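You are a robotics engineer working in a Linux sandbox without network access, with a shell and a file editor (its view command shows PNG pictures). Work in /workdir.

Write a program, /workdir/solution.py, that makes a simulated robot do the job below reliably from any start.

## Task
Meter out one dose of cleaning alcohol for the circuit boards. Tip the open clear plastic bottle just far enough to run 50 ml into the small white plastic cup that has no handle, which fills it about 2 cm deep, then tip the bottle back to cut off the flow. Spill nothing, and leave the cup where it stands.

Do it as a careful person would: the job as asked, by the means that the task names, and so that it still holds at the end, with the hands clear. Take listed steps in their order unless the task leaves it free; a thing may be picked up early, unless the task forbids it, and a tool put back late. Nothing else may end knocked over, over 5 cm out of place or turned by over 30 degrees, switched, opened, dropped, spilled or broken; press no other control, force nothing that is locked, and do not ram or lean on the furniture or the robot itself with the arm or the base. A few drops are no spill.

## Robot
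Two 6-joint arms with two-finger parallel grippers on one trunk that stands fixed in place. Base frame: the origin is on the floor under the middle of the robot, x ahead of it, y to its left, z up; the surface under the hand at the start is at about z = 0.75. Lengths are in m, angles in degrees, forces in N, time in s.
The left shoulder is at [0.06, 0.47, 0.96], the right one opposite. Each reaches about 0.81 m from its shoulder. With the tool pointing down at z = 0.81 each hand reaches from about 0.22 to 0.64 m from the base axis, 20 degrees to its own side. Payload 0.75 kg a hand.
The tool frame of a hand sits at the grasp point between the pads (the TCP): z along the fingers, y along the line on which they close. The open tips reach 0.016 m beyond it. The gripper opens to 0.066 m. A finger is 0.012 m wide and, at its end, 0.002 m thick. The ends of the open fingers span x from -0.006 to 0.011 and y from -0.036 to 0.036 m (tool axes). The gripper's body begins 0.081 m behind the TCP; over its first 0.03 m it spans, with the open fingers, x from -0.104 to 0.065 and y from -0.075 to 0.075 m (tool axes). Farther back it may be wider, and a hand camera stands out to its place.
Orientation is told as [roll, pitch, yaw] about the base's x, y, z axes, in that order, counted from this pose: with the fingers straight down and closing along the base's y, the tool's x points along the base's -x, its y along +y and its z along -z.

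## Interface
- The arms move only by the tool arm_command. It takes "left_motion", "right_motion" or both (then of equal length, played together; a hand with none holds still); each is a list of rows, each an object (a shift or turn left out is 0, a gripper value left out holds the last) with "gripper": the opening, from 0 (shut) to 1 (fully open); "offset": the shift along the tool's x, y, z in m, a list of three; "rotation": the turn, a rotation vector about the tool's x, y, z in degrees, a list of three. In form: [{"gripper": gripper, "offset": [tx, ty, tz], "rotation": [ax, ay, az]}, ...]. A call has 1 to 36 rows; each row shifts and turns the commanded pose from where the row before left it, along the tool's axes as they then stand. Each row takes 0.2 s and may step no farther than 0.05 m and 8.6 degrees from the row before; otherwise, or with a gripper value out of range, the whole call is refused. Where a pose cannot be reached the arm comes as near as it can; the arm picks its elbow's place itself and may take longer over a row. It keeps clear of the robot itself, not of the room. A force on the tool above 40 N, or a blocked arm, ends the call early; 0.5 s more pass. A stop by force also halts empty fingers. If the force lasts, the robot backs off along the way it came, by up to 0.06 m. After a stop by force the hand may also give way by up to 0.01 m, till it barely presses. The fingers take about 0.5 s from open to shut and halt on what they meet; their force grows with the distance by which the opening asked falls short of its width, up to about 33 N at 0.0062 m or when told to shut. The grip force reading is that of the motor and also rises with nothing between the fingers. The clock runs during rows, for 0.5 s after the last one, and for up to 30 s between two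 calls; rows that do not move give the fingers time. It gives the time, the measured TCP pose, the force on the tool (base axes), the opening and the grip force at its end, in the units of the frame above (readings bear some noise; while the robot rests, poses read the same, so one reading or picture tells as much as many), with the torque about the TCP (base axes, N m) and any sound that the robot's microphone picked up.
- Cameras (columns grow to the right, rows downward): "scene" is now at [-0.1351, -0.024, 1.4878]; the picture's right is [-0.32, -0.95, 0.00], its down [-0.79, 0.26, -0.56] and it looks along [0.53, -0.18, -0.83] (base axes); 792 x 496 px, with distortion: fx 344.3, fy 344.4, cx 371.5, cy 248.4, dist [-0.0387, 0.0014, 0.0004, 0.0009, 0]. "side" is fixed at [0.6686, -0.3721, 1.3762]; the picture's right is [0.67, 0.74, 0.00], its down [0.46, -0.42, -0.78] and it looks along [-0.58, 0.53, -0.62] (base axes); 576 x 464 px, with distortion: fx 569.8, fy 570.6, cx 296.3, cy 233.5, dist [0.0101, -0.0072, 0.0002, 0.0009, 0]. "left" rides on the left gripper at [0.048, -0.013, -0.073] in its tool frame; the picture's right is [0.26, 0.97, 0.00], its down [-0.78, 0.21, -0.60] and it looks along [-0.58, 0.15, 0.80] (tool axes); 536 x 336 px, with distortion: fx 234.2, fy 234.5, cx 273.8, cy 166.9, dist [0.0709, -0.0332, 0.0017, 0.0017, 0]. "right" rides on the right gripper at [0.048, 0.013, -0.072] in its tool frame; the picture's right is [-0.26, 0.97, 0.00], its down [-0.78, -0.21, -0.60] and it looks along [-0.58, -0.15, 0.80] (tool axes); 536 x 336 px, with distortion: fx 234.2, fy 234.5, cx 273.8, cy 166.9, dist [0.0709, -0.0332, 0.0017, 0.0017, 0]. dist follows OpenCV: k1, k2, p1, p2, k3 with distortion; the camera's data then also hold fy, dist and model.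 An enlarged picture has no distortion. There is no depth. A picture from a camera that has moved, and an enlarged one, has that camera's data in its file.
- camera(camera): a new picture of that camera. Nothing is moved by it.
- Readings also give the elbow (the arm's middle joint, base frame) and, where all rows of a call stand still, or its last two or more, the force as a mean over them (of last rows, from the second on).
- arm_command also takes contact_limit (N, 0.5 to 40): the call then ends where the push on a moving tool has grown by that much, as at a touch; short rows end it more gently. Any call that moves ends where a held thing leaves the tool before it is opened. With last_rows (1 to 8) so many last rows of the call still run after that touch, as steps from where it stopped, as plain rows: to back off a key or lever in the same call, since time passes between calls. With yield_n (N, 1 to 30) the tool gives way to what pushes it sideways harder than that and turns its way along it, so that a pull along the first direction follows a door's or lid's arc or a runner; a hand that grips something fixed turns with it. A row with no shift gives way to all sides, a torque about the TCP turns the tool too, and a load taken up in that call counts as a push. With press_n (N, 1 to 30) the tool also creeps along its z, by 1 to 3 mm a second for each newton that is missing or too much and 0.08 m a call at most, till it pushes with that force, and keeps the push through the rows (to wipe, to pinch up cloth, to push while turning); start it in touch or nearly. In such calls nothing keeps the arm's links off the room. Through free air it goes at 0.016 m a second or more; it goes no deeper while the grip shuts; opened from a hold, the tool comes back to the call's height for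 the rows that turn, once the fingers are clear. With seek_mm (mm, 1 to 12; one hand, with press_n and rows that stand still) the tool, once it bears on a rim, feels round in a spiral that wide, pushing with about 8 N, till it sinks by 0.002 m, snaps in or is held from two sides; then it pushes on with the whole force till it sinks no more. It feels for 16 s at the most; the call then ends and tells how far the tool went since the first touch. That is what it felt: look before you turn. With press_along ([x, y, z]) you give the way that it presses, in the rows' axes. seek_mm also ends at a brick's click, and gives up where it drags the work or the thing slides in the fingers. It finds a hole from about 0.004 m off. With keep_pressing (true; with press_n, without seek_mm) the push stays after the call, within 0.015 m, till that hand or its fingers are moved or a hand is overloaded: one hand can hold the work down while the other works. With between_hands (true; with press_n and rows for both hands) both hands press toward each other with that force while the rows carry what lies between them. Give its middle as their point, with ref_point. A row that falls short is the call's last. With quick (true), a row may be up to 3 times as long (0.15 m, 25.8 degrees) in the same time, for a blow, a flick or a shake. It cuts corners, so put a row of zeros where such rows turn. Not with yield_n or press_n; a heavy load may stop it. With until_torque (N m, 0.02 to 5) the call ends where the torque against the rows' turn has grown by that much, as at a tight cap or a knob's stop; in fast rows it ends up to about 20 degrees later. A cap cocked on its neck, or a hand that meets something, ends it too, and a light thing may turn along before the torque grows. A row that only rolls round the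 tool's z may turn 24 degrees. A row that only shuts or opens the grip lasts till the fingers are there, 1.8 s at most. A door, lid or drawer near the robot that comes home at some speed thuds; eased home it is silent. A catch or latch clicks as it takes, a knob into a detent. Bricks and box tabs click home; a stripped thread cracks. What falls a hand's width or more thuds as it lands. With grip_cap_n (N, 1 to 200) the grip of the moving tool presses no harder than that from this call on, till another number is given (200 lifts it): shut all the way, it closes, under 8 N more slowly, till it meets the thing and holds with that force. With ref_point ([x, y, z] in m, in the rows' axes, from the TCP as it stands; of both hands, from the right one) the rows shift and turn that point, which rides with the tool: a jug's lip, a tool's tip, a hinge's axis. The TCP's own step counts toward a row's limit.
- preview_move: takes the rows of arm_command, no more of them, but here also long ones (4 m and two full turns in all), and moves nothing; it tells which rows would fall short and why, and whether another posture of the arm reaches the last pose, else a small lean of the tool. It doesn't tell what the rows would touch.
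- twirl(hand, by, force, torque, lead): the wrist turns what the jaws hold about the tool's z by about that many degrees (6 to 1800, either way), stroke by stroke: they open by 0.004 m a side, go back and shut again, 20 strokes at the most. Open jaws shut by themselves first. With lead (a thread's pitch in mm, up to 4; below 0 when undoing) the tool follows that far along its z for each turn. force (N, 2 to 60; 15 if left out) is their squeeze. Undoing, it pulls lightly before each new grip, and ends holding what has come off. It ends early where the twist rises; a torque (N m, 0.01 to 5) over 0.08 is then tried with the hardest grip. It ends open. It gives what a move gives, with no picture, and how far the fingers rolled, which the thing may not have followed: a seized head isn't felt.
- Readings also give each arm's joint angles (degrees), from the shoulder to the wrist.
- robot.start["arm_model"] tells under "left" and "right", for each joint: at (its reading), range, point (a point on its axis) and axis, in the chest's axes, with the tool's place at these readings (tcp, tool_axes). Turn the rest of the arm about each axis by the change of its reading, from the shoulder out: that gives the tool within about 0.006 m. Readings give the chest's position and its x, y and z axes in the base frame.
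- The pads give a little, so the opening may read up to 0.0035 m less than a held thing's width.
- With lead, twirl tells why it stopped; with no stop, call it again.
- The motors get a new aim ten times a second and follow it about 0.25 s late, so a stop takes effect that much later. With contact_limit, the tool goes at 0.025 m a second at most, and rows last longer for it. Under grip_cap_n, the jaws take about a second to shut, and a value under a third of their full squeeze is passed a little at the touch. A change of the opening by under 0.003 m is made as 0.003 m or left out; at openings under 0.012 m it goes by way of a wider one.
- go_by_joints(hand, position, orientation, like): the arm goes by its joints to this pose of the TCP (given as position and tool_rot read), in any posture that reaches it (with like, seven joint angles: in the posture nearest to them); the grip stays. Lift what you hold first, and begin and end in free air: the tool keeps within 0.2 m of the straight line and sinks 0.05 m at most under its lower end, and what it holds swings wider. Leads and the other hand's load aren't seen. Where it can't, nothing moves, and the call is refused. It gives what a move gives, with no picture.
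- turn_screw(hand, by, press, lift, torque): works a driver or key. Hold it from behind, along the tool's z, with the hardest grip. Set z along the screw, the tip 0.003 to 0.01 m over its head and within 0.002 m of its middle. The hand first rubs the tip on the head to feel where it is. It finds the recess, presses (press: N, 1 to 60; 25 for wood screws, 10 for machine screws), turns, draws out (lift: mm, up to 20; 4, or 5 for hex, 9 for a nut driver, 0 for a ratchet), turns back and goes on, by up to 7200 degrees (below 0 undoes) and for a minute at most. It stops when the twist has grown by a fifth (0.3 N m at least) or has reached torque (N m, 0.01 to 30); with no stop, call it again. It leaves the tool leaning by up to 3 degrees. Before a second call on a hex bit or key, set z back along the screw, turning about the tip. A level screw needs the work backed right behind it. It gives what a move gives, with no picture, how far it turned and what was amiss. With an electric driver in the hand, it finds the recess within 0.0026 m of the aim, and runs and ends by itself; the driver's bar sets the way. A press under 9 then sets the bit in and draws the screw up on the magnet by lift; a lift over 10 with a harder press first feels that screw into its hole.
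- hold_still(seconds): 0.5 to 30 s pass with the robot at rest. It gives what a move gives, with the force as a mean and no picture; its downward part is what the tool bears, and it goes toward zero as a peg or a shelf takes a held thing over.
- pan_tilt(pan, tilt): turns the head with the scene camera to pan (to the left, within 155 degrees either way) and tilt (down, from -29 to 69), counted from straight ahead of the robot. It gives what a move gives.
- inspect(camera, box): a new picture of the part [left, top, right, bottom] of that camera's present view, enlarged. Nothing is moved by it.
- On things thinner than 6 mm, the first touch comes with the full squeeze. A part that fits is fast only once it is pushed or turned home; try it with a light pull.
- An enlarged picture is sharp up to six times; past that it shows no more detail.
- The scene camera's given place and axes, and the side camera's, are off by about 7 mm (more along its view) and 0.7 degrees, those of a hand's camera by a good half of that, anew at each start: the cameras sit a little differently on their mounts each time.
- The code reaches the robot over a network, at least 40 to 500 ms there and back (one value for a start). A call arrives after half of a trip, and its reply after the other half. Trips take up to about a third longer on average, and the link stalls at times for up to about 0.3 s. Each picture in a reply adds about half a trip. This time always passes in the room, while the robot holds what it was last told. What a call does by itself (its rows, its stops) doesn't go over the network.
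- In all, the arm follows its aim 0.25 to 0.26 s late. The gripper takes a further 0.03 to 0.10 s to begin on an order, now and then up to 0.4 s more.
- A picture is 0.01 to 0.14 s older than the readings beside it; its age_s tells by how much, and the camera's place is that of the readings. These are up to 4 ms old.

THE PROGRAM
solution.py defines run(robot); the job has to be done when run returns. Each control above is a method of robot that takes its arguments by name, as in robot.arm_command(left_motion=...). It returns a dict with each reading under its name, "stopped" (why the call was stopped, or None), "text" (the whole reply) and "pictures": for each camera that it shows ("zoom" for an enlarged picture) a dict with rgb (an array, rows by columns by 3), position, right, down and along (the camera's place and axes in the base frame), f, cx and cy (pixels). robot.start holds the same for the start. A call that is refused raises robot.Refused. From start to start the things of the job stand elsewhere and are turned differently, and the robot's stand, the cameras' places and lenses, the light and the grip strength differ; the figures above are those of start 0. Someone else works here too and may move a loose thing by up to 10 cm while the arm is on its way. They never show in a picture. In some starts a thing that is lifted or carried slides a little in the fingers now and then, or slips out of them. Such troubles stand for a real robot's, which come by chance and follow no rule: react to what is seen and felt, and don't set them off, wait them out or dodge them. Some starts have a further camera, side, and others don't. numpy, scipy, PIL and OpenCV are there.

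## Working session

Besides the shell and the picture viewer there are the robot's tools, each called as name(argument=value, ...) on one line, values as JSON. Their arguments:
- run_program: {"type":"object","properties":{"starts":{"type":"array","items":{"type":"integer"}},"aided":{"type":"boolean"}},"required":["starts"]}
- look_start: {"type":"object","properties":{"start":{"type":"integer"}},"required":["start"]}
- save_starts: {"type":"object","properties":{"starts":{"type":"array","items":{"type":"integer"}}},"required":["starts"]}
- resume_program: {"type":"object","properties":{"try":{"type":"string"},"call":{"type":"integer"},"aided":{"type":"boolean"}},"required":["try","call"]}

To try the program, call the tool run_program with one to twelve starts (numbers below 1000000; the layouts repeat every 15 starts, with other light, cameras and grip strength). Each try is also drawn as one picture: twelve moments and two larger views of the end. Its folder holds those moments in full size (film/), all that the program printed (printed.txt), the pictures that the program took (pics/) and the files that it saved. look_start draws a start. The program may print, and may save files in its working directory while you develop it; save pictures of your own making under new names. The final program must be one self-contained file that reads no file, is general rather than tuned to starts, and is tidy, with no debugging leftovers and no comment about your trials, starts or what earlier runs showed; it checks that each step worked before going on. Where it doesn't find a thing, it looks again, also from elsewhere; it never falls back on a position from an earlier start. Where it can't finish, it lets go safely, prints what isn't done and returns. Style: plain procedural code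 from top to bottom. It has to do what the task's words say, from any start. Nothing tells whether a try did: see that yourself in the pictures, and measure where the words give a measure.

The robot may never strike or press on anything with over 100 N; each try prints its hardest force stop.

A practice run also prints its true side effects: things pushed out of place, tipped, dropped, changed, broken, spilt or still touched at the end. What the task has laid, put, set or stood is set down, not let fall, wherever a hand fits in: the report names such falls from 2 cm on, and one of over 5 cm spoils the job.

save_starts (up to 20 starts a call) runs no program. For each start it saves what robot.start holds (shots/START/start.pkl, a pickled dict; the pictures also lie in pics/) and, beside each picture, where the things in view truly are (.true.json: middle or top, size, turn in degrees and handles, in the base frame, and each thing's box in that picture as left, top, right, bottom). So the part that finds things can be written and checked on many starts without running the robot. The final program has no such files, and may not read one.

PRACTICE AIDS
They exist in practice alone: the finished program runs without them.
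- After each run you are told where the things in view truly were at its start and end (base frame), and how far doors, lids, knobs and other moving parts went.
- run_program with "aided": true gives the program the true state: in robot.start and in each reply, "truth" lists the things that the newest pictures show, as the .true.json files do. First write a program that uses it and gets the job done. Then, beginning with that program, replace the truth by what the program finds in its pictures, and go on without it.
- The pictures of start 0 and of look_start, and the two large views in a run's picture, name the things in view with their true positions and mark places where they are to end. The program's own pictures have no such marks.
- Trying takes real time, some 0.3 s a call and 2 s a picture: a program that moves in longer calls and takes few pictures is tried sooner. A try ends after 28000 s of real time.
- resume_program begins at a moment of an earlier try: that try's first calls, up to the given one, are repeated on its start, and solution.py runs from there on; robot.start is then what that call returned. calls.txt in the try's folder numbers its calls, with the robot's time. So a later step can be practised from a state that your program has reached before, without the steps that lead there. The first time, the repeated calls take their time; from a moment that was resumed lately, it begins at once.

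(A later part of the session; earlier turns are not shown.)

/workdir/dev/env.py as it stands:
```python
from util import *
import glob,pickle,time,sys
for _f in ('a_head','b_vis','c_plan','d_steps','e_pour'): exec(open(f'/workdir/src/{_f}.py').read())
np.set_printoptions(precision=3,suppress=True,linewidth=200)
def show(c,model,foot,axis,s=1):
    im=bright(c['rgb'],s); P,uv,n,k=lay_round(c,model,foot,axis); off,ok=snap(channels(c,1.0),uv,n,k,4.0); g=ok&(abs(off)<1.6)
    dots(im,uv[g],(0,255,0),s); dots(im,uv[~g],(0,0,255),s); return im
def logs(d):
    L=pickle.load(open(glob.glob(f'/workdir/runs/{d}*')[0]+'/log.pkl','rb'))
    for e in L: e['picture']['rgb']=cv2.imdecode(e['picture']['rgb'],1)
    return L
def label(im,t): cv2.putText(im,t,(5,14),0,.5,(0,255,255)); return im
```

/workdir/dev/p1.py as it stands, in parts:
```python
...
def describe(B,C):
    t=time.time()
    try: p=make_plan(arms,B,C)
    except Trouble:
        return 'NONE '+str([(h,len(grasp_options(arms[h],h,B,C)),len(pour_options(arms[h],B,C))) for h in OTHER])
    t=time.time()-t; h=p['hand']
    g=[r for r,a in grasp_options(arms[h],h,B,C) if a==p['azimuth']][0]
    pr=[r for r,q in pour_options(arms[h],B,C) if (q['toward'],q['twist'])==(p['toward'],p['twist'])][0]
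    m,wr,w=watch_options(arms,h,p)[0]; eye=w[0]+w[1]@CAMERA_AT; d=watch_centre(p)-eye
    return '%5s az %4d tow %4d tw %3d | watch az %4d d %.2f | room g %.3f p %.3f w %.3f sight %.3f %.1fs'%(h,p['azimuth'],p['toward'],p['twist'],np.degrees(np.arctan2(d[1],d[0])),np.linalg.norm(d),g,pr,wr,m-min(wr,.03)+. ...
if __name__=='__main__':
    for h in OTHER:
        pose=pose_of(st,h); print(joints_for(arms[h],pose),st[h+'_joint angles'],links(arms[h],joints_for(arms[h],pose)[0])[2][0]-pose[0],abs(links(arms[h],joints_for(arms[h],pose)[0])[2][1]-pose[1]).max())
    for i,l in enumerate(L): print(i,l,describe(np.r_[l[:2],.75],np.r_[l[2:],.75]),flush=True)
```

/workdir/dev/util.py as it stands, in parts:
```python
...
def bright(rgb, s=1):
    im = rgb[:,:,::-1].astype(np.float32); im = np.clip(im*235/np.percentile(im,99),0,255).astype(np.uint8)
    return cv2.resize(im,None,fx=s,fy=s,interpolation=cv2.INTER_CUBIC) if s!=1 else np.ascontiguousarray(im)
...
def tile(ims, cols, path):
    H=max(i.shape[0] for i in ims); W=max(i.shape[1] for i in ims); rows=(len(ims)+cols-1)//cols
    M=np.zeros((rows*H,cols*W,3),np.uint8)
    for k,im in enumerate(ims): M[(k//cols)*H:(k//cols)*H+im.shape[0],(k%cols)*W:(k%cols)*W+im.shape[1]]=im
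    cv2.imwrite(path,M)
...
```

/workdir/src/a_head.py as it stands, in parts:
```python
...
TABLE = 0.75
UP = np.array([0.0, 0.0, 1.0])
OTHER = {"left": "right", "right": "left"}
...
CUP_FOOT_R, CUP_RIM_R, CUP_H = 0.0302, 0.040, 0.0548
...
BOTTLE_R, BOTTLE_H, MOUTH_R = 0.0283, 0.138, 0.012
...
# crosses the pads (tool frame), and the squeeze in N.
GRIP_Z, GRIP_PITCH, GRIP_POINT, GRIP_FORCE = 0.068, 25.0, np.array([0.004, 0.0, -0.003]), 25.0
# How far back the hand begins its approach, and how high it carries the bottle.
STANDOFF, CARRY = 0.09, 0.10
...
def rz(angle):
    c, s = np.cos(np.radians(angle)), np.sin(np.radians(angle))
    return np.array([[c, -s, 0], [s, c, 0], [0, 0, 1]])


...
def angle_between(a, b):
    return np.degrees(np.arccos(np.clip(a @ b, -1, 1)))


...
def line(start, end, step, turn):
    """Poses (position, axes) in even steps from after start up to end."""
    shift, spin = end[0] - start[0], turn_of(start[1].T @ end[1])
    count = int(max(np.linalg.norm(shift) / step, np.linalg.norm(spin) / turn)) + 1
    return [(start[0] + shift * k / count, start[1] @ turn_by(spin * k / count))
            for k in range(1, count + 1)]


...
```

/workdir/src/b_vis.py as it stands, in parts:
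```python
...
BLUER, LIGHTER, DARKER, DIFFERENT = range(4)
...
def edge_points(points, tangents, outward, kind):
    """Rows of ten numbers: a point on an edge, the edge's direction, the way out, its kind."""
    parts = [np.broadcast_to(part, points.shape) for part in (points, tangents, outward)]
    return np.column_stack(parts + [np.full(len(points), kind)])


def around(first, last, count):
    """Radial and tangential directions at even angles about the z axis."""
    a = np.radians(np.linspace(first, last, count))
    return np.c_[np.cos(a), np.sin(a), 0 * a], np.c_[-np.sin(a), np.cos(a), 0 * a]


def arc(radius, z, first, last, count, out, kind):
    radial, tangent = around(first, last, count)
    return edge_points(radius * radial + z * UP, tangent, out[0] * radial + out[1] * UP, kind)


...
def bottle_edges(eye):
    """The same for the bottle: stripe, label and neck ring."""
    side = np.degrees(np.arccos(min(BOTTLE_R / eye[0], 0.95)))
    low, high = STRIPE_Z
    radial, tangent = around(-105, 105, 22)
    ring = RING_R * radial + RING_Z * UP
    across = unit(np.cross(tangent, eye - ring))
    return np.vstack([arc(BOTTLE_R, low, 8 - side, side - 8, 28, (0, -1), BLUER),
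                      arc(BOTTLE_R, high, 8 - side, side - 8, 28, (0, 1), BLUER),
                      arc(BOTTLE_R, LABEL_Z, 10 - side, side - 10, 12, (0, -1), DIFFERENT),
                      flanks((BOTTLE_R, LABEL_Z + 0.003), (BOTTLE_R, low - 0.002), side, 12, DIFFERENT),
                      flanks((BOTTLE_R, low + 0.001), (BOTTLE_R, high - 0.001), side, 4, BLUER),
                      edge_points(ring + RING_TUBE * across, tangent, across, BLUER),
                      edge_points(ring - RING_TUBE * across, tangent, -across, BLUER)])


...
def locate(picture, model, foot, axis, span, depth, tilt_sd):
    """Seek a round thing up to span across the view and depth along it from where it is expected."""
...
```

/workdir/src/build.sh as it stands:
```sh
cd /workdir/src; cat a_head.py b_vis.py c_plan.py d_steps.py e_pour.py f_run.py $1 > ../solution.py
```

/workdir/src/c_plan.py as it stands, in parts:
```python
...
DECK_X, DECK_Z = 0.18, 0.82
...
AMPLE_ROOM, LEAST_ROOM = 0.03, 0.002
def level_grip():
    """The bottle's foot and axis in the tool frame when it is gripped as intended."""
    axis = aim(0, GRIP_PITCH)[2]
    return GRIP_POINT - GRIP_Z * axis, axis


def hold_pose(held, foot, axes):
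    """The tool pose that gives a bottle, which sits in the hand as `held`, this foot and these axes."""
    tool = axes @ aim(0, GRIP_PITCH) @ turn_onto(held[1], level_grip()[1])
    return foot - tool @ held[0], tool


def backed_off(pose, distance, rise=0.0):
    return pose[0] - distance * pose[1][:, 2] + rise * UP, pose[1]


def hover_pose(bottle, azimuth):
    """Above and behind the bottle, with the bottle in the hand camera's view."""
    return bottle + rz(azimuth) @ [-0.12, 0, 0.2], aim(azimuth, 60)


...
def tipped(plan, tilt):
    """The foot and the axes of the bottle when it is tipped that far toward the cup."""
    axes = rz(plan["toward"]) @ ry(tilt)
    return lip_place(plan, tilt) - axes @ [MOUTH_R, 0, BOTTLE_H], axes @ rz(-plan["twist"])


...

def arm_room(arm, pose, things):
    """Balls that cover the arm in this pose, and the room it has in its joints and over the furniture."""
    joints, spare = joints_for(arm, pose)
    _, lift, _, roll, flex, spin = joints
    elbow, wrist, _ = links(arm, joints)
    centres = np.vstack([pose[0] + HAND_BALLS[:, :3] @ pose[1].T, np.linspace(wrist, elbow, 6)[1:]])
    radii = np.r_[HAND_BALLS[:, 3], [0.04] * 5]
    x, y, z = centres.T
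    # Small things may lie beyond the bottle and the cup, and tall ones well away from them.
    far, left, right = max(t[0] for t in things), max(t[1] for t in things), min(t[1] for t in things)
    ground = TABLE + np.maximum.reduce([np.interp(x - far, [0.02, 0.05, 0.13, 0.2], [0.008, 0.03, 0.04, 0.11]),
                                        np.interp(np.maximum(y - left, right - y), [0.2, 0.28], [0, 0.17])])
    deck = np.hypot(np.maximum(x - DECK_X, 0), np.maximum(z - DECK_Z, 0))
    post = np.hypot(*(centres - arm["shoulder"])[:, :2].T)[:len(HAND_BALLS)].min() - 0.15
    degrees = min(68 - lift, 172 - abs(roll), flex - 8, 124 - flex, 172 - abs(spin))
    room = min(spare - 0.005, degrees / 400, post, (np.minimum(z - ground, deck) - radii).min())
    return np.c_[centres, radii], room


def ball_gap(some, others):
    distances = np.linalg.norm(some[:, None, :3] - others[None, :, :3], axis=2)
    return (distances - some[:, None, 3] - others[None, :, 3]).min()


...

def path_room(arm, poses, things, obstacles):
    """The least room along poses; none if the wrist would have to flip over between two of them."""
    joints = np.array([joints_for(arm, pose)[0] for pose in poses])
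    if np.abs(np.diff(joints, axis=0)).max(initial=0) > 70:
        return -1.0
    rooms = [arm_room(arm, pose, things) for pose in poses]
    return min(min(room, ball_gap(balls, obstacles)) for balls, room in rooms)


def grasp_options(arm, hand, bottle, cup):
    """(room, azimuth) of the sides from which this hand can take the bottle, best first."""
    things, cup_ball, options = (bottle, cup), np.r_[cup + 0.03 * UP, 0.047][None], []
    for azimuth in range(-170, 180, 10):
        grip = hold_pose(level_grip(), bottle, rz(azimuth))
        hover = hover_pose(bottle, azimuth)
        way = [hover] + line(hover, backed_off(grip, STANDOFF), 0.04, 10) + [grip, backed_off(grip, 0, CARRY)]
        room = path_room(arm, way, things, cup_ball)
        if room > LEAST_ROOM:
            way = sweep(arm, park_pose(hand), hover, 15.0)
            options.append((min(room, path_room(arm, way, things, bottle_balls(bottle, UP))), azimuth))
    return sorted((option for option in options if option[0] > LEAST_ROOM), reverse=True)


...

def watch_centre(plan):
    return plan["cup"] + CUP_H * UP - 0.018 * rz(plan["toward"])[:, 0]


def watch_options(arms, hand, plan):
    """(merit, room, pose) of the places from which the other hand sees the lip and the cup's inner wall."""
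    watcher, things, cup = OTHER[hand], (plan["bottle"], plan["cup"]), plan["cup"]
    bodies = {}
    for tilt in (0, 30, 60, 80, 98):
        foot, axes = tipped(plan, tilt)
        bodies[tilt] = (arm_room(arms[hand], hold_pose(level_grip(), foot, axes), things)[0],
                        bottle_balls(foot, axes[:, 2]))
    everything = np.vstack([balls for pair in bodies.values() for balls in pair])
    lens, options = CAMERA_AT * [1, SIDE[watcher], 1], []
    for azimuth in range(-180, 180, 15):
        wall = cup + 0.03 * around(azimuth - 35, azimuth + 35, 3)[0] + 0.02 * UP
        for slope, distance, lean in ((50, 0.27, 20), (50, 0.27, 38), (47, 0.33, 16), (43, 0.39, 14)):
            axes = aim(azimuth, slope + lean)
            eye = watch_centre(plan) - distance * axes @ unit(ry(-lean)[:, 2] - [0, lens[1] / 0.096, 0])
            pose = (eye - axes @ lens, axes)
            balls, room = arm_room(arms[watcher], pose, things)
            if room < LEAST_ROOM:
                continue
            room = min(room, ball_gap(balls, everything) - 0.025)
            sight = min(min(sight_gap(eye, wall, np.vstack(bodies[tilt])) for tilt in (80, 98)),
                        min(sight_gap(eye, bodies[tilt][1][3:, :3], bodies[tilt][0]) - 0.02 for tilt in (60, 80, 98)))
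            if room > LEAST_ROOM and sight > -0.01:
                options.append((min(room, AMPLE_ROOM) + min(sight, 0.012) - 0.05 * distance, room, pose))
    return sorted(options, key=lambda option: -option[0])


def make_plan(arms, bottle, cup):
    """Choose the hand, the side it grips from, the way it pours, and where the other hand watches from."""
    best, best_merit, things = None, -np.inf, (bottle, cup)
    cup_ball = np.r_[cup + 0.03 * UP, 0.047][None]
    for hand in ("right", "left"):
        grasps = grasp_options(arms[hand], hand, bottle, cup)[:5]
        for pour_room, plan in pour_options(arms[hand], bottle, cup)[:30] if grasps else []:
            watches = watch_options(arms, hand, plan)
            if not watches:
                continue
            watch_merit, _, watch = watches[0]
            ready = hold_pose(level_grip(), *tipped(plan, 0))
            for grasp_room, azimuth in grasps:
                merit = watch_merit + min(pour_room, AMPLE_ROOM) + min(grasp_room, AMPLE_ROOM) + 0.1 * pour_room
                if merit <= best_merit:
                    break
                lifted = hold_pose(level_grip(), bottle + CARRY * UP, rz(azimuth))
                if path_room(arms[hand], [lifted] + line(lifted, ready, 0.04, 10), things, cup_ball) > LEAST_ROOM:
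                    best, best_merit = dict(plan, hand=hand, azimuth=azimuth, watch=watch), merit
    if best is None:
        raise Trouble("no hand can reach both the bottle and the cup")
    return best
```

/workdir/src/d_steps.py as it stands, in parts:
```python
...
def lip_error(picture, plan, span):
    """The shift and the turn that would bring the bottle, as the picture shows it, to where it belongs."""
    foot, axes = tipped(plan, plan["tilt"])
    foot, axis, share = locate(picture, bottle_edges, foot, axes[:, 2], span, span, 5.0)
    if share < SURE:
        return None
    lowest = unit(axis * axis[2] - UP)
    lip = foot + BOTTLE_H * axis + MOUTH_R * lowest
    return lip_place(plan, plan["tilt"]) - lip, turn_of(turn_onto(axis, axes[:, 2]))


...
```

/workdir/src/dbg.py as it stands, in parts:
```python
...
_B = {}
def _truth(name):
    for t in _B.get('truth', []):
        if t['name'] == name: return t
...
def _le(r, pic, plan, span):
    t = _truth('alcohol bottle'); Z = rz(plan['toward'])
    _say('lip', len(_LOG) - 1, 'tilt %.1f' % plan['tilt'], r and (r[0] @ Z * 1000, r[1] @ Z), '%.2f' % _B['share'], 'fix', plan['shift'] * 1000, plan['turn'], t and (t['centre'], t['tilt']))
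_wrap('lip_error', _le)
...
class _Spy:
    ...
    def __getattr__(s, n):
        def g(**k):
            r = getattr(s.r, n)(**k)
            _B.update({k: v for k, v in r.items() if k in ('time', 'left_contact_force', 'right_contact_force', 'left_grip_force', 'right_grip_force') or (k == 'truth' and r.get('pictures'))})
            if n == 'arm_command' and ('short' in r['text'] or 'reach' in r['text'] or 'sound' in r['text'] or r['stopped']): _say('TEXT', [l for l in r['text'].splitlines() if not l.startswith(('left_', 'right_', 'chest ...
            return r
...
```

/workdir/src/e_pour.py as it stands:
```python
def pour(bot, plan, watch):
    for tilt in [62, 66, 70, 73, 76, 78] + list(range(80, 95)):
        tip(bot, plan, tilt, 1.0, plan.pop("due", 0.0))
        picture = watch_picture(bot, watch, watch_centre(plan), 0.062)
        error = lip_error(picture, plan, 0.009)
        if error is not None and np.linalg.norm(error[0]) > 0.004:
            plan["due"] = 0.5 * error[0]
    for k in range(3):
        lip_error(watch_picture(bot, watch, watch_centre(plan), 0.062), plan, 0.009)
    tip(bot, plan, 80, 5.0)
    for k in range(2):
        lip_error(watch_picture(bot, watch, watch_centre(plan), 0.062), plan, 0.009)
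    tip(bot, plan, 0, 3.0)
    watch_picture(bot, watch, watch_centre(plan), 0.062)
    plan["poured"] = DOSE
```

```bash
cd /workdir/src; python3 - <<'E'
s=open('a_head.py').read()
s=s.replace("0.068, 25.0, np.array([0.004, 0.0, -0.003]), 25.0","0.053, 25.0, np.array([0.004, 0.0, 0.004]), 30.0")
open('a_head.py','w').write(s)
s=open('c_plan.py').read()
s=s.replace('''def arm_room(arm, pose, things):
    """Balls that cover the arm in this pose, and the room it has in its joints and over the furniture."""''','''def arm_room(arm, pose, plan):
    """Balls that cover the arm in this pose, and the room it has in its joints and to what is around."""''')
s=s.replace('''    far, left, right = max(t[0] for t in things), max(t[1] for t in things), min(t[1] for t in things)
''','''    far, left, _ = np.maximum(plan["bottle"], plan["cup"])
    right = min(plan["bottle"][1], plan["cup"][1])
''')
s=s.replace('''    post = np''','''    cup = np.hypot(np.maximum(np.hypot(x - plan["cup"][0], y - plan["cup"][1]) - CUP_RIM_R, 0),
                   np.maximum(z - TABLE - CUP_H, 0))
    post = np''').replace("(np.minimum(z - ground, deck) - radii).min()","(np.minimum.reduce([z - ground, deck, cup]) - radii).min()")
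s=s.replace('''def path_room(arm, poses, things, obstacles):''','''def path_room(arm, poses, plan):''')
s=s.replace('''    rooms = [arm_room(arm, pose, things) for pose in poses]
    return min(min(room, ball_gap(balls, obstacles)) for balls, room in rooms)
''','''    return min(arm_room(arm, pose, plan)[1] for pose in poses)


def tipping_room(arm, plan, held, tilts=range(0, 101, 10)):
    return path_room(arm, [hold_pose(held, *tipped(plan, tilt)) for tilt in tilts], plan)
''')
a=s.index('def grasp_options'); b=s.index('def watch_centre')
s=s[:a]+'''def grasp_options(arm, places):
    """(room, azimuth) of the sides from which this arm can take the bottle, best first."""
    options = []
    for azimuth in range(-170, 180, 10):
        hover = hover_pose(places["bottle"], azimuth)
        grip = hold_pose(level_grip(), places["bottle"], rz(azimuth))
        way = [hover] + line(hover, backed_off(grip, STANDOFF), 0.04, 10) + [grip, backed_off(grip, 0, CARRY)]
        options.append((path_room(arm, way, places), azimuth))
    return sorted((option for option in options if option[0] > LEAST_ROOM), reverse=True)


def pour_options(arm, places):
    """(room, plan) of the ways in which this arm can tip the bottle over the cup, best first."""
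    options = []
    for toward in range(-180, 180, 15):
        for twist in range(-60, 61, 15):
            plan = dict(places, toward=toward, twist=twist)
            foot = tipped(plan, 75)[0]
            room = min(foot[0] - BOTTLE_R - DECK_X, max(places["bottle"][0], places["cup"][0]) + 0.08 - foot[0])
            if room > LEAST_ROOM and tipping_room(arm, plan, level_grip(), [100]) > LEAST_ROOM:
                options.append((min(room, tipping_room(arm, plan, level_grip())), plan))
    return sorted((option for option in options if option[0] > LEAST_ROOM), key=lambda option: -option[0])


'''+s[b:]
s=s.replace('''plan["cup"] + CUP_H * UP - 0.018 * rz''','''plan["cup"] + (CUP_H + 0.008) * UP - 0.022 * rz''')
s=s.replace('''    watcher, things, cup = OTHER[hand], (plan["bottle"], plan["cup"]), plan["cup"]
    bodies = {}
''','''    watcher, bodies = OTHER[hand], {}
''').replace("foot, axes), things)[0]","foot, axes), plan)[0]").replace("wall = cup +",'wall = plan["cup"] +').replace("pose, things)","pose, plan)")
s=s.replace('''    best, best_merit, things = None, -np.inf, (bottle, cup)
    cup_ball = np.r_[cup + 0.03 * UP, 0.047][None]
''','''    best, best_merit, places = None, -np.inf, {"bottle": bottle, "cup": cup}
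''').replace("grasp_options(arms[hand], hand, bottle, cup)","grasp_options(arms[hand], places)").replace("pour_options(arms[hand], bottle, cup)","pour_options(arms[hand], places)").replace("things, cup_ball) > LEAST","plan) > LEAST")
s=s.replace("merit = watch_merit + min(pour_room, AMPLE_ROOM) + min(grasp_room, AMPLE_ROOM) + 0.1 * pour_room","merit = watch_merit + 1.5 * min(pour_room, AMPLE_ROOM) + min(grasp_room, AMPLE_ROOM)")
open('c_plan.py','w').write(s)
s=open('b_vis.py').read()
s=s.replace('''                      edge_points(ring + RING''','''                      arc(MOUTH_R, BOTTLE_H, -150, 150, 14, (1, 1), DIFFERENT),
                      edge_points(ring + RING''').replace("stripe, label and neck ring","stripe, label, mouth and neck ring")
open('b_vis.py','w').write(s)
s=open('d_steps.py').read()
s=s.replace("locate(picture, bottle_edges, foot, axes[:, 2], span, span, 5.0)","locate(picture, bottle_edges, foot, axes[:, 2], span, span, 3.0)")
s=s.replace('''    lowest = unit''','''    plan["seen"] = (foot, axis)
    lowest = unit''')
open('d_steps.py','w').write(s)
s=open('dbg.py').read()
s=s.replace("""'fix', plan['shift'] * 1000, plan['turn'], t and (t['centre'], t['tilt']))""","""'fix', plan['shift'] * 1000, plan['turn'], t and t['tilt'], t and r and ('ERR', (plan['seen'][0] + 0.069 * plan['seen'][1] - plan['cup'] - np.array(t['centre']) + np.r_[_B['cup'][:2], .75]) @ Z * 1000, '%.1f' % angle_between(plan['seen'][1], UP)))""")
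s=s.replace("            if n == 'arm_command'","            if _truth('weighing cup'): _B['cup'] = _truth('weighing cup')['centre']\n            if n == 'arm_command'")
open('dbg.py','w').write(s)
s=open('e_pour.py').read().replace('0.062','0.068').replace('range(80, 95)','range(80, 98)'); open('e_pour.py','w').write(s)
s=open('../dev/p1.py').read()
s=s.replace("grasp_options(arms[h],h,B,C)","grasp_options(arms[h],dict(bottle=B,cup=C))").replace("pour_options(arms[h],B,C)","pour_options(arms[h],dict(bottle=B,cup=C))")
s=s.replace("    for h in OTHER:\n        pose","    for h in []:\n        pose")
open('../dev/p1.py','w').write(s)
E
sh build.sh dbg.py; cd ../dev; python3 p1.py
```

```text
0 (0.4, -0.102, 0.35, 0.078) right az   70 tow  120 tw  30 | watch az -138 d 0.27 | room g 0.024 p 0.035 w 0.033 sight 0.008 3.0s
1 (0.298, -0.096, 0.377, 0.072)  left az  -90 tow  -45 tw  30 | watch az   71 d 0.27 | room g 0.026 p 0.035 w 0.044 sight 0.010 2.9s
2 (0.447, -0.116, 0.285, 0.119)  left az  -70 tow  -75 tw  30 | watch az   41 d 0.27 | room g 0.021 p 0.035 w 0.030 sight 0.010 2.6s
3 (0.361, -0.04, 0.449, 0.135)  left az  -80 tow  -45 tw  30 | watch az   70 d 0.33 | room g 0.026 p 0.034 w 0.062 sight 0.010 2.0s
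4 (0.365, 0.036, 0.437, 0.157)  left az  -70 tow  -45 tw  30 | watch az   70 d 0.33 | room g 0.015 p 0.035 w 0.052 sight 0.010 2.0s
5 (0.473, -0.258, 0.312, -0.051) right az   60 tow   75 tw -30 | watch az  -33 d 0.27 | room g 0.026 p 0.031 w 0.040 sight 0.010 2.2s
6 (0.241, -0.202, 0.283, 0.118)  left az -110 tow  -75 tw  30 | watch az   41 d 0.27 | room g 0.009 p 0.035 w 0.030 sight 0.010 1.4s
7 (0.487, -0.14, 0.46, 0.114) right az   10 tow  -30 tw -60 | watch az -123 d 0.27 | room g 0.026 p 0.016 w 0.038 sight 0.011 2.4s
8 (0.312, -0.113, 0.299, 0.157)  left az  -90 tow  -75 tw  30 | watch az   40 d 0.33 | room g 0.023 p 0.035 w 0.048 sight 0.010 1.7s
9 (0.391, -0.042, 0.278, 0.11)  left az  -80 tow  -75 tw  30 | watch az   41 d 0.27 | room g 0.023 p 0.031 w 0.032 sight 0.010 2.5s
10 (0.47, -0.149, 0.487, 0.184)  left az  -70 tow  -30 tw  30 | watch az   84 d 0.39 | room g 0.005 p 0.035 w 0.033 sight 0.011 1.7s
11 (0.451, -0.111, 0.408, 0.027) right az   20 tow    0 tw -30 | watch az -108 d 0.27 | room g 0.026 p 0.035 w 0.044 sight 0.010 3.3s
12 (0.438, -0.015, 0.446, 0.172)  left az  -70 tow  -45 tw  30 | watch az   70 d 0.33 | room g 0.026 p 0.035 w 0.036 sight 0.010 1.9s
13 (0.477, -0.215, 0.307, 0.006) right az   60 tow  135 tw  30 | watch az -123 d 0.27 | room g 0.026 p 0.035 w 0.036 sight 0.008 2.0s
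14 (0.293, -0.142, 0.459, 0.107)  left az  -90 tow  -30 tw  30 | watch az   85 d 0.33 | room g 0.026 p 0.035 w 0.057 sight 0.010 2.1s
```

run_program(starts=[0,1,5], aided=true)

```text
start 0: the program crashed; ended at 44 s after 35 calls; force stops 2, the hardest at 40 N; side effects: alcohol is still touched; picture: runs/010_start0/film.png
truly, at the start (base frame, m): alcohol bottle middle [0.4, -0.102, 0.819], turned 129.0 degrees; weighing cup middle [0.35, 0.078, 0.778], turned 63.0 degrees; lid middle [0.4, -0.3, 0.758], turned -90.0 degrees; tester bay spring contact middle [0.542, -0.006, 0.772], slid to -0.0 (shut 0.0, open 0.002); rechargeable cell middle [0.567, 0.073, 0.761], turned -106.0 degrees; cell charger middle [0.575, -0.135, 0.764], turned -95.0 degrees; rechargeable cell middle [0.575, 0.127, 0.761], turned -104.0 degrees; rechargeable cell middle [0.574, 0.097, 0.761], turned -100.0 degrees; test button middle [0.577, -0.039, 0.769], slid to -0.0 (shut 0.0, open 0.003); cell tray middle [0.576, 0.112, 0.755], turned -101.0 degrees; rechargeable cell middle [0.587, 0.15, 0.761], turned -97.0 degrees; pliers middle [0.55, 0.275, 0.758], turned -76.0 degrees; cell tester middle [0.582, -0.018, 0.764], turned -81.0 degrees; charger switch middle [0.61, -0.172, 0.774], turned to -0.0 degrees (shut 0.0, open 40.0); steel dish middle [0.582, -0.27, 0.766], turned -90.0 degrees; mug middle [0.66, 0.25, 0.797], turned -50.0 degrees
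truly, at the end (base frame, m): alcohol bottle middle [0.365, -0.068, 0.915], turned 134.0 degrees; weighing cup middle [0.35, 0.078, 0.778], turned 63.0 degrees; tester bay spring contact middle [0.542, -0.006, 0.772], slid to -0.0 (shut 0.0, open 0.002); second charger bay spring contact middle [0.535, -0.158, 0.772], slid to -0.0 (shut 0.0, open 0.002); cell charger middle [0.575, -0.135, 0.764], turned -95.0 degrees; cell tester middle [0.582, -0.018, 0.764], turned -81.0 degrees; lid middle [0.4, -0.3, 0.758], turned -90.0 degrees; rechargeable cell middle [0.567, 0.073, 0.761], turned -106.0 degrees; rechargeable cell middle [0.574, 0.097, 0.761], turned -100.0 degrees; cell tray middle [0.576, 0.112, 0.755], turned -101.0 degrees; rechargeable cell middle [0.575, 0.127, 0.761], turned -104.0 degrees; steel dish middle [0.582, -0.27, 0.766], turned -90.0 degrees; rechargeable cell middle [0.587, 0.15, 0.761], turned -97.0 degrees; circuit board middle [0.555, -0.395, 0.762], turned -86.0 degrees; pliers middle [0.55, 0.275, 0.758], turned -76.0 degrees; flux brush middle [0.705, -0.298, 0.756], turned -162.0 degrees
truly, parts that move: tester bay spring contact slides from 0 (shut) to 2 (open) mm: -0 at the start, -0 to -0 on the way, -0 at the end; test button slides from 0 (shut) to 3 (open) mm: -0 at the start, -0 to -0 on the way, -0 at the end; charger switch turns from 0 (shut) to 40 (open) degrees: -0 at the start, -0 to -0 on the way, -0 at the end; keypad double zero key slides from 0 (shut) to 3 (open) mm: -0 at the start, -0 to -0 on the way, -0 at the end; keypad dot key slides from 0 (shut) to 3 (open) mm: -0 at the start, -0 to -0 on the way, -0 at the end; keypad zero key slides from 0 (shut) to 3 (open) mm: -0 at the start, -0 to -0 on the way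, -0 at the end; keypad ok key slides from 0 (shut) to 3 (open) mm: -0 at the start, -0 to -0 on the way, -0 at the end; keypad three key slides from 0 (shut) to 3 (open) mm: -0 at the start, -0 to -0 on the way, -0 at the end
Starting over: the left arm was stopped (stopped in row 5 (left hand): the force on the tool passed its limit at 40 N (the readings are from after the stop) (hand on the other arm); the commanded pose is now the measured one).
Traceback (most recent call last):
  File "solution.py", line 981, in run
    try: _run(_Spy(robot))
         ~~~~^^^^^^^^^^^^^
  File "solution.py", line 917, in run
    tidy_up(bot, plan)
    ~~~~~~~^^^^^^^^^^^
  File "solution.py", line 893, in tidy_up
    swing_to(bot, OTHER[plan["hand"]], park_pose(OTHER[plan["hand"]]))
    ~~~~~~~~^^^^^^^^^^^^^^^^^^^^^^^^^^^^^^^^^^^^^^^^^^^^^^^^^^^^^^^^^^
  File "solution.py", line 178, in swing_to
    play(bot, hand, poses)
    ~~~~^^^^^^^^^^^^^^^^^^
  File "solution.py", line 164, in play
    raise Trouble(f"the {hand} arm was stopped ({reply['stopped']})")
<run_path>.Trouble: the right arm was stopped (stopped in row 3 (right hand): the force on the tool passed its limit at 40 N (the readings are from after the stop) (hand on the other arm); the commanded pose is now the measured one)

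start 1: the program ran to its end; ended at 171 s after 101 calls; force stops 3, the hardest at 42 N; side effects: none; picture: runs/010_start1/film.png
truly, at the start (base frame, m): alcohol bottle middle [0.298, -0.096, 0.819], turned 33.0 degrees; weighing cup middle [0.377, 0.072, 0.778], turned -98.0 degrees; lid middle [0.4, -0.2, 0.758], turned -90.0 degrees; test button middle [0.577, 0.061, 0.769], slid to -0.0 (shut 0.0, open 0.003); cell charger middle [0.575, -0.035, 0.764], turned -95.0 degrees; rechargeable cell middle [0.567, 0.173, 0.761], turned -106.0 degrees; cell tester middle [0.582, 0.082, 0.764], turned -81.0 degrees; steel dish middle [0.582, -0.17, 0.766], turned -90.0 degrees; rechargeable cell middle [0.574, 0.197, 0.761], turned -100.0 degrees
truly, at the end (base frame, m): alcohol bottle middle [0.306, -0.098, 0.819], turned 39.0 degrees; weighing cup middle [0.377, 0.072, 0.778], turned -98.0 degrees; lid middle [0.4, -0.2, 0.758], turned -90.0 degrees; pliers middle [0.55, 0.375, 0.758], turned -76.0 degrees; wide clear box lid middle [0.375, 0.731, 0.928], turned -89.0 degrees; keypad double zero key middle [0.544, 0.502, 0.77], slid to -0.0 (shut 0.0, open 0.003); keypad dot key middle [0.544, 0.521, 0.77], slid to -0.0 (shut 0.0, open 0.003); keypad ok key middle [0.563, 0.503, 0.77], slid to -0.0 (shut 0.0, open 0.003); keypad three key middle [0.563, 0.522, 0.77], slid to -0.0 (shut 0.0, open 0.003); keypad zero key middle [0.544, 0.55, 0.77], slid to -0.0 (shut 0.0, open 0.003); keypad equals key middle [0.582, 0.503, 0.77], slid to -0.0 (shut 0.0, open 0.003); circuit board middle [0.555, -0.295, 0.762], turned -86.0 degrees; rechargeable cell middle [0.587, 0.249, 0.761], turned -97.0 degrees; rechargeable cell middle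 [0.575, 0.226, 0.761], turned -104.0 degrees; keypad six key middle [0.582, 0.522, 0.77], slid to -0.0 (shut 0.0, open 0.003); forward arrow key middle [0.543, 0.583, 0.77], slid to -0.0 (shut 0.0, open 0.003)
truly, parts that move: test button slides from 0 (shut) to 3 (open) mm: -0 at the start, -0 to -0 on the way, -0 at the end; keypad double zero key slides from 0 (shut) to 3 (open) mm: -0 at the start, -0 to -0 on the way, -0 at the end; keypad dot key slides from 0 (shut) to 3 (open) mm: -0 at the start, -0 to -0 on the way, -0 at the end; keypad ok key slides from 0 (shut) to 3 (open) mm: -0 at the start, -0 to -0 on the way, -0 at the end; keypad three key slides from 0 (shut) to 3 (open) mm: -0 at the start, -0 to -0 on the way, -0 at the end; keypad zero key slides from 0 (shut) to 3 (open) mm: -0 at the start, -0 to -0 on the way, -0 at the end; keypad equals key slides from 0 (shut) to 3 (open) mm: -0 at the start, -0 to -0 on the way, -0 at the end; keypad two key slides from 0 (shut) to 3 (open) mm: -0 at the start, -0 to -0 on the way, -0 at the end
Starting over: the right arm was stopped (stopped in row 16 (right hand): the force on the tool passed its limit at 41 N (the readings are from after the stop) (hand on the other arm); the commanded pose is now the measured one).
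Starting over: the right arm was stopped (stopped in row 16 (right hand): the force on the tool passed its limit at 40 N (the readings are from after the stop) (hand on the other arm); the commanded pose is now the measured one).
Starting over: the right arm was stopped (stopped in row 16 (right hand): the force on the tool passed its limit at 42 N (the readings are from after the stop) (hand on the other arm); the commanded pose is now the measured one).

start 5: the program ran to its end; ended at 130 s after 105 calls; force stops 0; side effects: none; picture: runs/010_start5/film.png
truly, at the start (base frame, m): alcohol bottle middle [0.473, -0.258, 0.819], turned -40.0 degrees; weighing cup middle [0.312, -0.051, 0.778], turned -167.0 degrees; rechargeable cell middle [0.567, 0.073, 0.761], turned -106.0 degrees; test button middle [0.577, -0.039, 0.769], slid to -0.0 (shut 0.0, open 0.003); rechargeable cell middle [0.574, 0.097, 0.761], turned -100.0 degrees; cell tester middle [0.582, -0.018, 0.764], turned -81.0 degrees; rechargeable cell middle [0.575, 0.126, 0.761], turned -104.0 degrees; cell tray middle [0.576, 0.111, 0.755], turned -101.0 degrees; rechargeable cell middle [0.587, 0.149, 0.761], turned -97.0 degrees; cell charger middle [0.575, -0.135, 0.764], turned -95.0 degrees; lid middle [0.4, -0.3, 0.758], turned -90.0 degrees; circuit board middle [0.555, -0.395, 0.762], turned -86.0 degrees; charger switch middle [0.61, -0.172, 0.774], turned to -0.0 degrees (shut 0.0, open 40.0); pliers middle [0.55, 0.275, 0.758], turned -76.0 degrees; steel dish middle [0.582, -0.27, 0.766], turned -90.0 degrees; solder reel middle [0.635, -0.475, 0.773], turned -90.0 degrees
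truly, at the end (base frame, m): alcohol bottle middle [0.479, -0.258, 0.819], turned -40.0 degrees; weighing cup middle [0.312, -0.051, 0.778], turned -166.0 degrees; wide clear box lid middle [0.375, 0.631, 0.928], turned -89.0 degrees; lid middle [0.4, -0.3, 0.758], turned -90.0 degrees; wide clear box middle [0.375, 0.631, 0.85], turned -89.0 degrees; keypad double zero key middle [0.544, 0.402, 0.77], slid to -0.0 (shut 0.0, open 0.003); keypad dot key middle [0.544, 0.421, 0.77], slid to -0.0 (shut 0.0, open 0.003); keypad zero key middle [0.544, 0.45, 0.77], slid to -0.0 (shut 0.0, open 0.003); circuit board middle [0.555, -0.395, 0.762], turned -86.0 degrees; keypad ok key middle [0.563, 0.403, 0.77], slid to -0.0 (shut 0.0, open 0.003); pliers middle [0.55, 0.275, 0.758], turned -76.0 degrees; keypad three key middle [0.563, 0.422, 0.77], slid to -0.0 (shut 0.0, open 0.003); forward arrow key middle [0.543, 0.483, 0.77], slid to -0.0 (shut 0.0, open 0.003); keypad two key middle [0.563, 0.441, 0.77], slid to -0.0 (shut 0.0, open 0.003); keypad one key middle [0.562, 0.46, 0.77], slid to -0.0 (shut 0.0, open 0.003); down arrow key middle [0.543, 0.502, 0.77], slid to -0.0 (shut 0.0, open 0.003)
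truly, parts that move: test button slides from 0 (shut) to 3 (open) mm: -0 at the start, -0 to -0 on the way, -0 at the end; charger switch turns from 0 (shut) to 40 (open) degrees: -0 at the start, -0 to -0 on the way, -0 at the end; keypad double zero key slides from 0 (shut) to 3 (open) mm: -0 at the start, -0 to -0 on the way, -0 at the end; keypad dot key slides from 0 (shut) to 3 (open) mm: -0 at the start, -0 to -0 on the way, -0 at the end; keypad zero key slides from 0 (shut) to 3 (open) mm: -0 at the start, -0 to -0 on the way, -0 at the end; keypad ok key slides from 0 (shut) to 3 (open) mm: -0 at the start, -0 to -0 on the way, -0 at the end; keypad three key slides from 0 (shut) to 3 (open) mm: -0 at the start, -0 to -0 on the way, -0 at the end; keypad two key slides from 0 (shut) to 3 (open) mm: -0 at the start, -0 to -0 on the way, -0 at the end
```

```bash
cd /workdir; for s in 0 1 5; do cat runs/010_start$s/printed.txt; grep -h "grip z\|put\|TEXT\|plan\|watch" runs/010_start$s/log.txt | cut -c1-200; grep " lip " runs/010_start$s/log.txt | sed 's/array//g; s/[()]//g; s/  */ /g; s/fix.*\] \([0-9]* .ERR\)/\1/' | awk 'NR<5||NR%3==0'; done
```

```text
Starting over: the left arm was stopped (stopped in row 5 (left hand): the force on the tool passed its limit at 40 N (the readings are from after the stop) (hand on the other arm); the commanded pose is now the measured one).
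Traceback (most recent call last):
  File "solution.py", line 981, in run
    try: _run(_Spy(robot))
         ~~~~^^^^^^^^^^^^^
  File "solution.py", line 917, in run
    tidy_up(bot, plan)
    ~~~~~~~^^^^^^^^^^^
  File "solution.py", line 893, in tidy_up
    swing_to(bot, OTHER[plan["hand"]], park_pose(OTHER[plan["hand"]]))
    ~~~~~~~~^^^^^^^^^^^^^^^^^^^^^^^^^^^^^^^^^^^^^^^^^^^^^^^^^^^^^^^^^^
  File "solution.py", line 178, in swing_to
    play(bot, hand, poses)
    ~~~~^^^^^^^^^^^^^^^^^^
  File "solution.py", line 164, in play
    raise Trouble(f"the {hand} arm was stopped ({reply['stopped']})")
<run_path>.Trouble: the right arm was stopped (stopped in row 3 (right hand): the force on the tool passed its limit at 40 N (the readings are from after the stop) (hand on the other arm); the commanded pose is now the measured one)
  9.4 plan {'hand': 'left', 'azimuth': -90, 'toward': -45, 'twist': 30}
 33.0 grip z 57.3 [-0.6  1.3  1.2] [-0.1 -0.1  0.3] 0.80 gap 0.0538 33.1 ([0.401, -0.103, 0.819], 0)
 35.9 grip z 57.6 [-0.2  1.2  0.5] [-0. -0.  0.] 0.76 gap 0.0535 32.2 ([0.399, -0.101, 0.901], 2)
 40.3 watch turn [-0.2 -3.6  0. ] off [-19.4  -4.8  -6.2] 0.56
 42.4 TEXT ["left joints allow a turn about the tool's z of: [60.0, -290.0]", 'stops so far: 1, the hardest at 40 N', 'stopped in row 5 (left hand): the force on the tool passed its limit at 40 N (the
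 43.5 TEXT ["right joints allow a turn about the tool's z of: [190.0, -150.0]", 'stops so far: 2, the hardest at 40 N', 'stopped in row 3 (right hand): the force on the tool passed its limit at 40 N (
Starting over: the right arm was stopped (stopped in row 16 (right hand): the force on the tool passed its limit at 41 N (the readings are from after the stop) (hand on the other arm); the commanded pose is now the measured one).
Starting over: the right arm was stopped (stopped in row 16 (right hand): the force on the tool passed its limit at 40 N (the readings are from after the stop) (hand on the other arm); the commanded pose is now the measured one).
Starting over: the right arm was stopped (stopped in row 16 (right hand): the force on the tool passed its limit at 42 N (the readings are from after the stop) (hand on the other arm); the commanded pose is now the measured one).
 11.7 plan {'hand': 'left', 'azimuth': -90, 'toward': -45, 'twist': 30}
 36.3 grip z 58.6 [-0.3  1.5  0.7] [ 0.1 -0.2 -0.1] 0.77 gap 0.0536 28.2 ([0.3, -0.096, 0.819], 0)
 39.8 grip z 58.6 [-0.3  1.6  0.7] [ 0.1 -0.1 -0.2] 0.72 gap 0.0536 27.9 ([0.298, -0.094, 0.903], 2)
 44.4 TEXT ["right joints allow a turn about the tool's z of: [190.0, -150.0]", 'stops so far: 1, the hardest at 41 N', 'stopped in row 16 (right hand): the force on the tool passed its limit at 41 N 
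 49.0 grip z 58.7 [-0.3  1.5  0.7] [ 0.1 -0.1 -0.2] 0.77 gap 0.0536 28.0 ([0.31, -0.087, 0.902], 2)
 56.1 put [ 0.4 -1.2  0.5] [ 11.9  12.7 -16. ]
 65.0 plan {'hand': 'left', 'azimuth': -90, 'toward': -45, 'twist': 30}
 90.1 grip z 57.5 [-0.2  1.5  0.5] [-0.   0.   0.1] 0.78 gap 0.0533 28.3 ([0.303, -0.096, 0.819], 0)
 93.5 grip z 57.5 [-0.2  1.4  0.5] [-0.1  0.2  0.1] 0.80 gap 0.0533 27.6 ([0.3, -0.096, 0.902], 2)
 98.1 TEXT ["right joints allow a turn about the tool's z of: [190.0, -150.0]", 'stops so far: 2, the hardest at 41 N', 'stopped in row 16 (right hand): the force on the tool passed its limit at 40 N 
102.7 grip z 57.5 [-0.2  1.4  0.5] [-0.1  0.1  0.2] 0.77 gap 0.0533 28.0 ([0.325, -0.079, 0.882], 4)
110.4 put [-1.2  0.6 -4.7] [ 22.   22.7 -37.9]
119.3 plan {'hand': 'left', 'azimuth': -90, 'toward': -45, 'twist': 30}
143.9 grip z 58.2 [-0.4  1.4  0.8] [ 0.1 -0.5 -0.1] 0.79 gap 0.0533 27.9 ([0.306, -0.097, 0.819], 0)
147.3 grip z 58.2 [-0.4  1.4  0.8] [ 0.  -0.4 -0.1] 0.78 gap 0.0533 28.0 ([0.301, -0.099, 0.903], 2)
151.8 TEXT ["right joints allow a turn about the tool's z of: [190.0, -150.0]", 'stops so far: 3, the hardest at 42 N', 'stopped in row 16 (right hand): the force on the tool passed its limit at 42 N 
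156.7 grip z 58.4 [-0.3  1.4  0.6] [-0.  -0.3  0. ] 0.76 gap 0.0533 27.6 ([0.339, -0.067, 0.866], 6)
163.3 put [ 0.  -1.2  0.1] [ 34.1  35.5 -61.4]
 12.3 plan {'hand': 'right', 'azimuth': 60, 'toward': 60, 'twist': -30}
 36.6 grip z 58.0 [-0.3 -0.8  0.7] [ 0.1 -0.2 -0.3] 0.72 gap 0.0533 30.9 ([0.474, -0.258, 0.819], 0)
 39.9 grip z 58.0 [-0.3 -0.7  0.7] [ 0.2 -0.1 -0.4] 0.80 gap 0.0533 31.6 ([0.475, -0.261, 0.912], 2)
 45.0 watch turn [ 1.4 -1.3  0. ] off [-2.   2.2 -9. ] 0.56
 49.5 grip z 55.0 [-2.5 -1.1  4.9] [ 0.2 -2.2 -0.4] 0.49 gap 0.0533 31.3 ([0.244, -0.129, 0.901], 4)
113.4 grip z 59.7 [-0.8 -0.8  1.5] [ 0.2 -2.6 -0.4] 0.72 gap 0.0531 29.9 ([0.474, -0.261, 0.918], 1)
122.1 put [ 2.  -0.7 -6.9] [3.1 0.6 6.9]
 53.7 lip 0 tilt 40.0 [ 9.7, -6.5, 7.7], [ 5.1, 1.4, -4.3] 0.72 40 'ERR', [-0.8, -4.9, 0. ], '39.0'
 57.9 lip 1 tilt 58.0 [-0.5, 1.2, -0.9], [ 0.7, -0.3, -1.2] 0.77 59 'ERR', [ 0. , -3.7, 2.4], '58.3'
 60.9 lip 2 tilt 62.0 [-0.7, 0.3, -0.7], [ 0.4, -0. , -0.7] 0.73 63 'ERR', [ 0.2, -2.6, 1.5], '62.1'
 62.9 lip 3 tilt 66.0 [-1.5, 0.1, -1.6], [ 0.5, 0.3, -1.1] 0.72 67 'ERR', [ 0.5, -2.4, 2.4], '65.7'
 66.7 lip 5 tilt 73.0 [-1.4, 1.2, -1.8], [ 0.4, 0.2, -1.3] 0.70 74 'ERR', [ 0.6, -2.6, 1.8], '72.8'
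 71.6 lip 8 tilt 80.0 [-1.9, 4.1, -1.3], [ 0.1, -0.6, -0.3] 0.72 81 'ERR', [ 0.9, -2.8, 1.7], '80.6'
 75.8 lip 11 tilt 83.0 [-1.4, 2.4, -0.4], [ 0.1, -0.1, -0.6] 0.70 84 'ERR', [ 0.1, -2.8, 1.9], '83.1'
 79.8 lip 14 tilt 86.0 [-2.7, 2.3, -0.6], [ 0. , 0.2, -0.6] 0.69 86 'ERR', [ 0.8, -3.3, 1.4], '85.8'
 83.9 lip 17 tilt 89.0 [-1.7, 2.2, -0.3], [ 0. , 0.1, -0.6] 0.66 90 'ERR', [ 0.3, -3. , 1.9], '88.9'
 88.0 lip 20 tilt 92.0 [-1.3, 1.4, -0.5], [-0. , 0.3, -0.6] 0.59 92 'ERR', [ 0.1, -3.6, 1.4], '91.7'
 92.2 lip 23 tilt 95.0 [-2.3, 1.7, -0.6], [-0.1, 0.4, -0.6] 0.64 96 'ERR', [-0. , -2.7, 0.9], '94.6'
 94.8 lip 26 tilt 97.0 [-2. , 2.7, 0.5], [-0. , 0.3, -0.2] 0.62 97 'ERR', [-0.4, -3.8, 1.3], '96.7'
 98.0 lip 29 tilt 80.0 [ 1.6, -1.5, 13.6], [ 0.2, -2.2, -1.4] 0.71 83 'ERR', [ 0.8, -2.4, 1.7], '82.2'
```

```bash
cd /workdir/dev; cat > lg.py <<'E'
exec(open("env.py").read())
L=logs(sys.argv[1]); ims=[]
for k in map(int,sys.argv[2].split(',')):
    e=L[k]; c=e['picture']; foot,axes=tipped(e['plan'],e['plan']['tilt'])
    if len(sys.argv)>3:
        f,a,s=locate(c,bottle_edges,foot,axes[:,2],0.03,0.024,3.0); im=show(c,bottle_edges,f,a)
        if sys.argv[3]=='cup': im=show(c,cup_edges,e['plan']['cup'],UP)
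    else: im=bright(c['rgb'])
    ims.append(label(im,'%d tilt %.1f t %.1f'%(k,e['plan']['tilt'],e['time'])))
tile(ims,3,'/tmp/m.png')
E
python3 lg.py 010_start5 8,12,14,16,19,22,25,29,31; ls ../runs/010_start0/pics/*zoom.png ../runs/010_start5/pics/0[34]*png
```

```text
../runs/010_start0/pics/008_zoom.png
../runs/010_start0/pics/009_zoom.png
../runs/010_start0/pics/013_zoom.png
../runs/010_start0/pics/038_zoom.png
../runs/010_start5/pics/031_right.png
../runs/010_start5/pics/034_right.png
../runs/010_start5/pics/037_left.png
../runs/010_start5/pics/038_zoom.png
../runs/010_start5/pics/040_right.png
../runs/010_start5/pics/043_zoom.png
../runs/010_start5/pics/046_zoom.png
```

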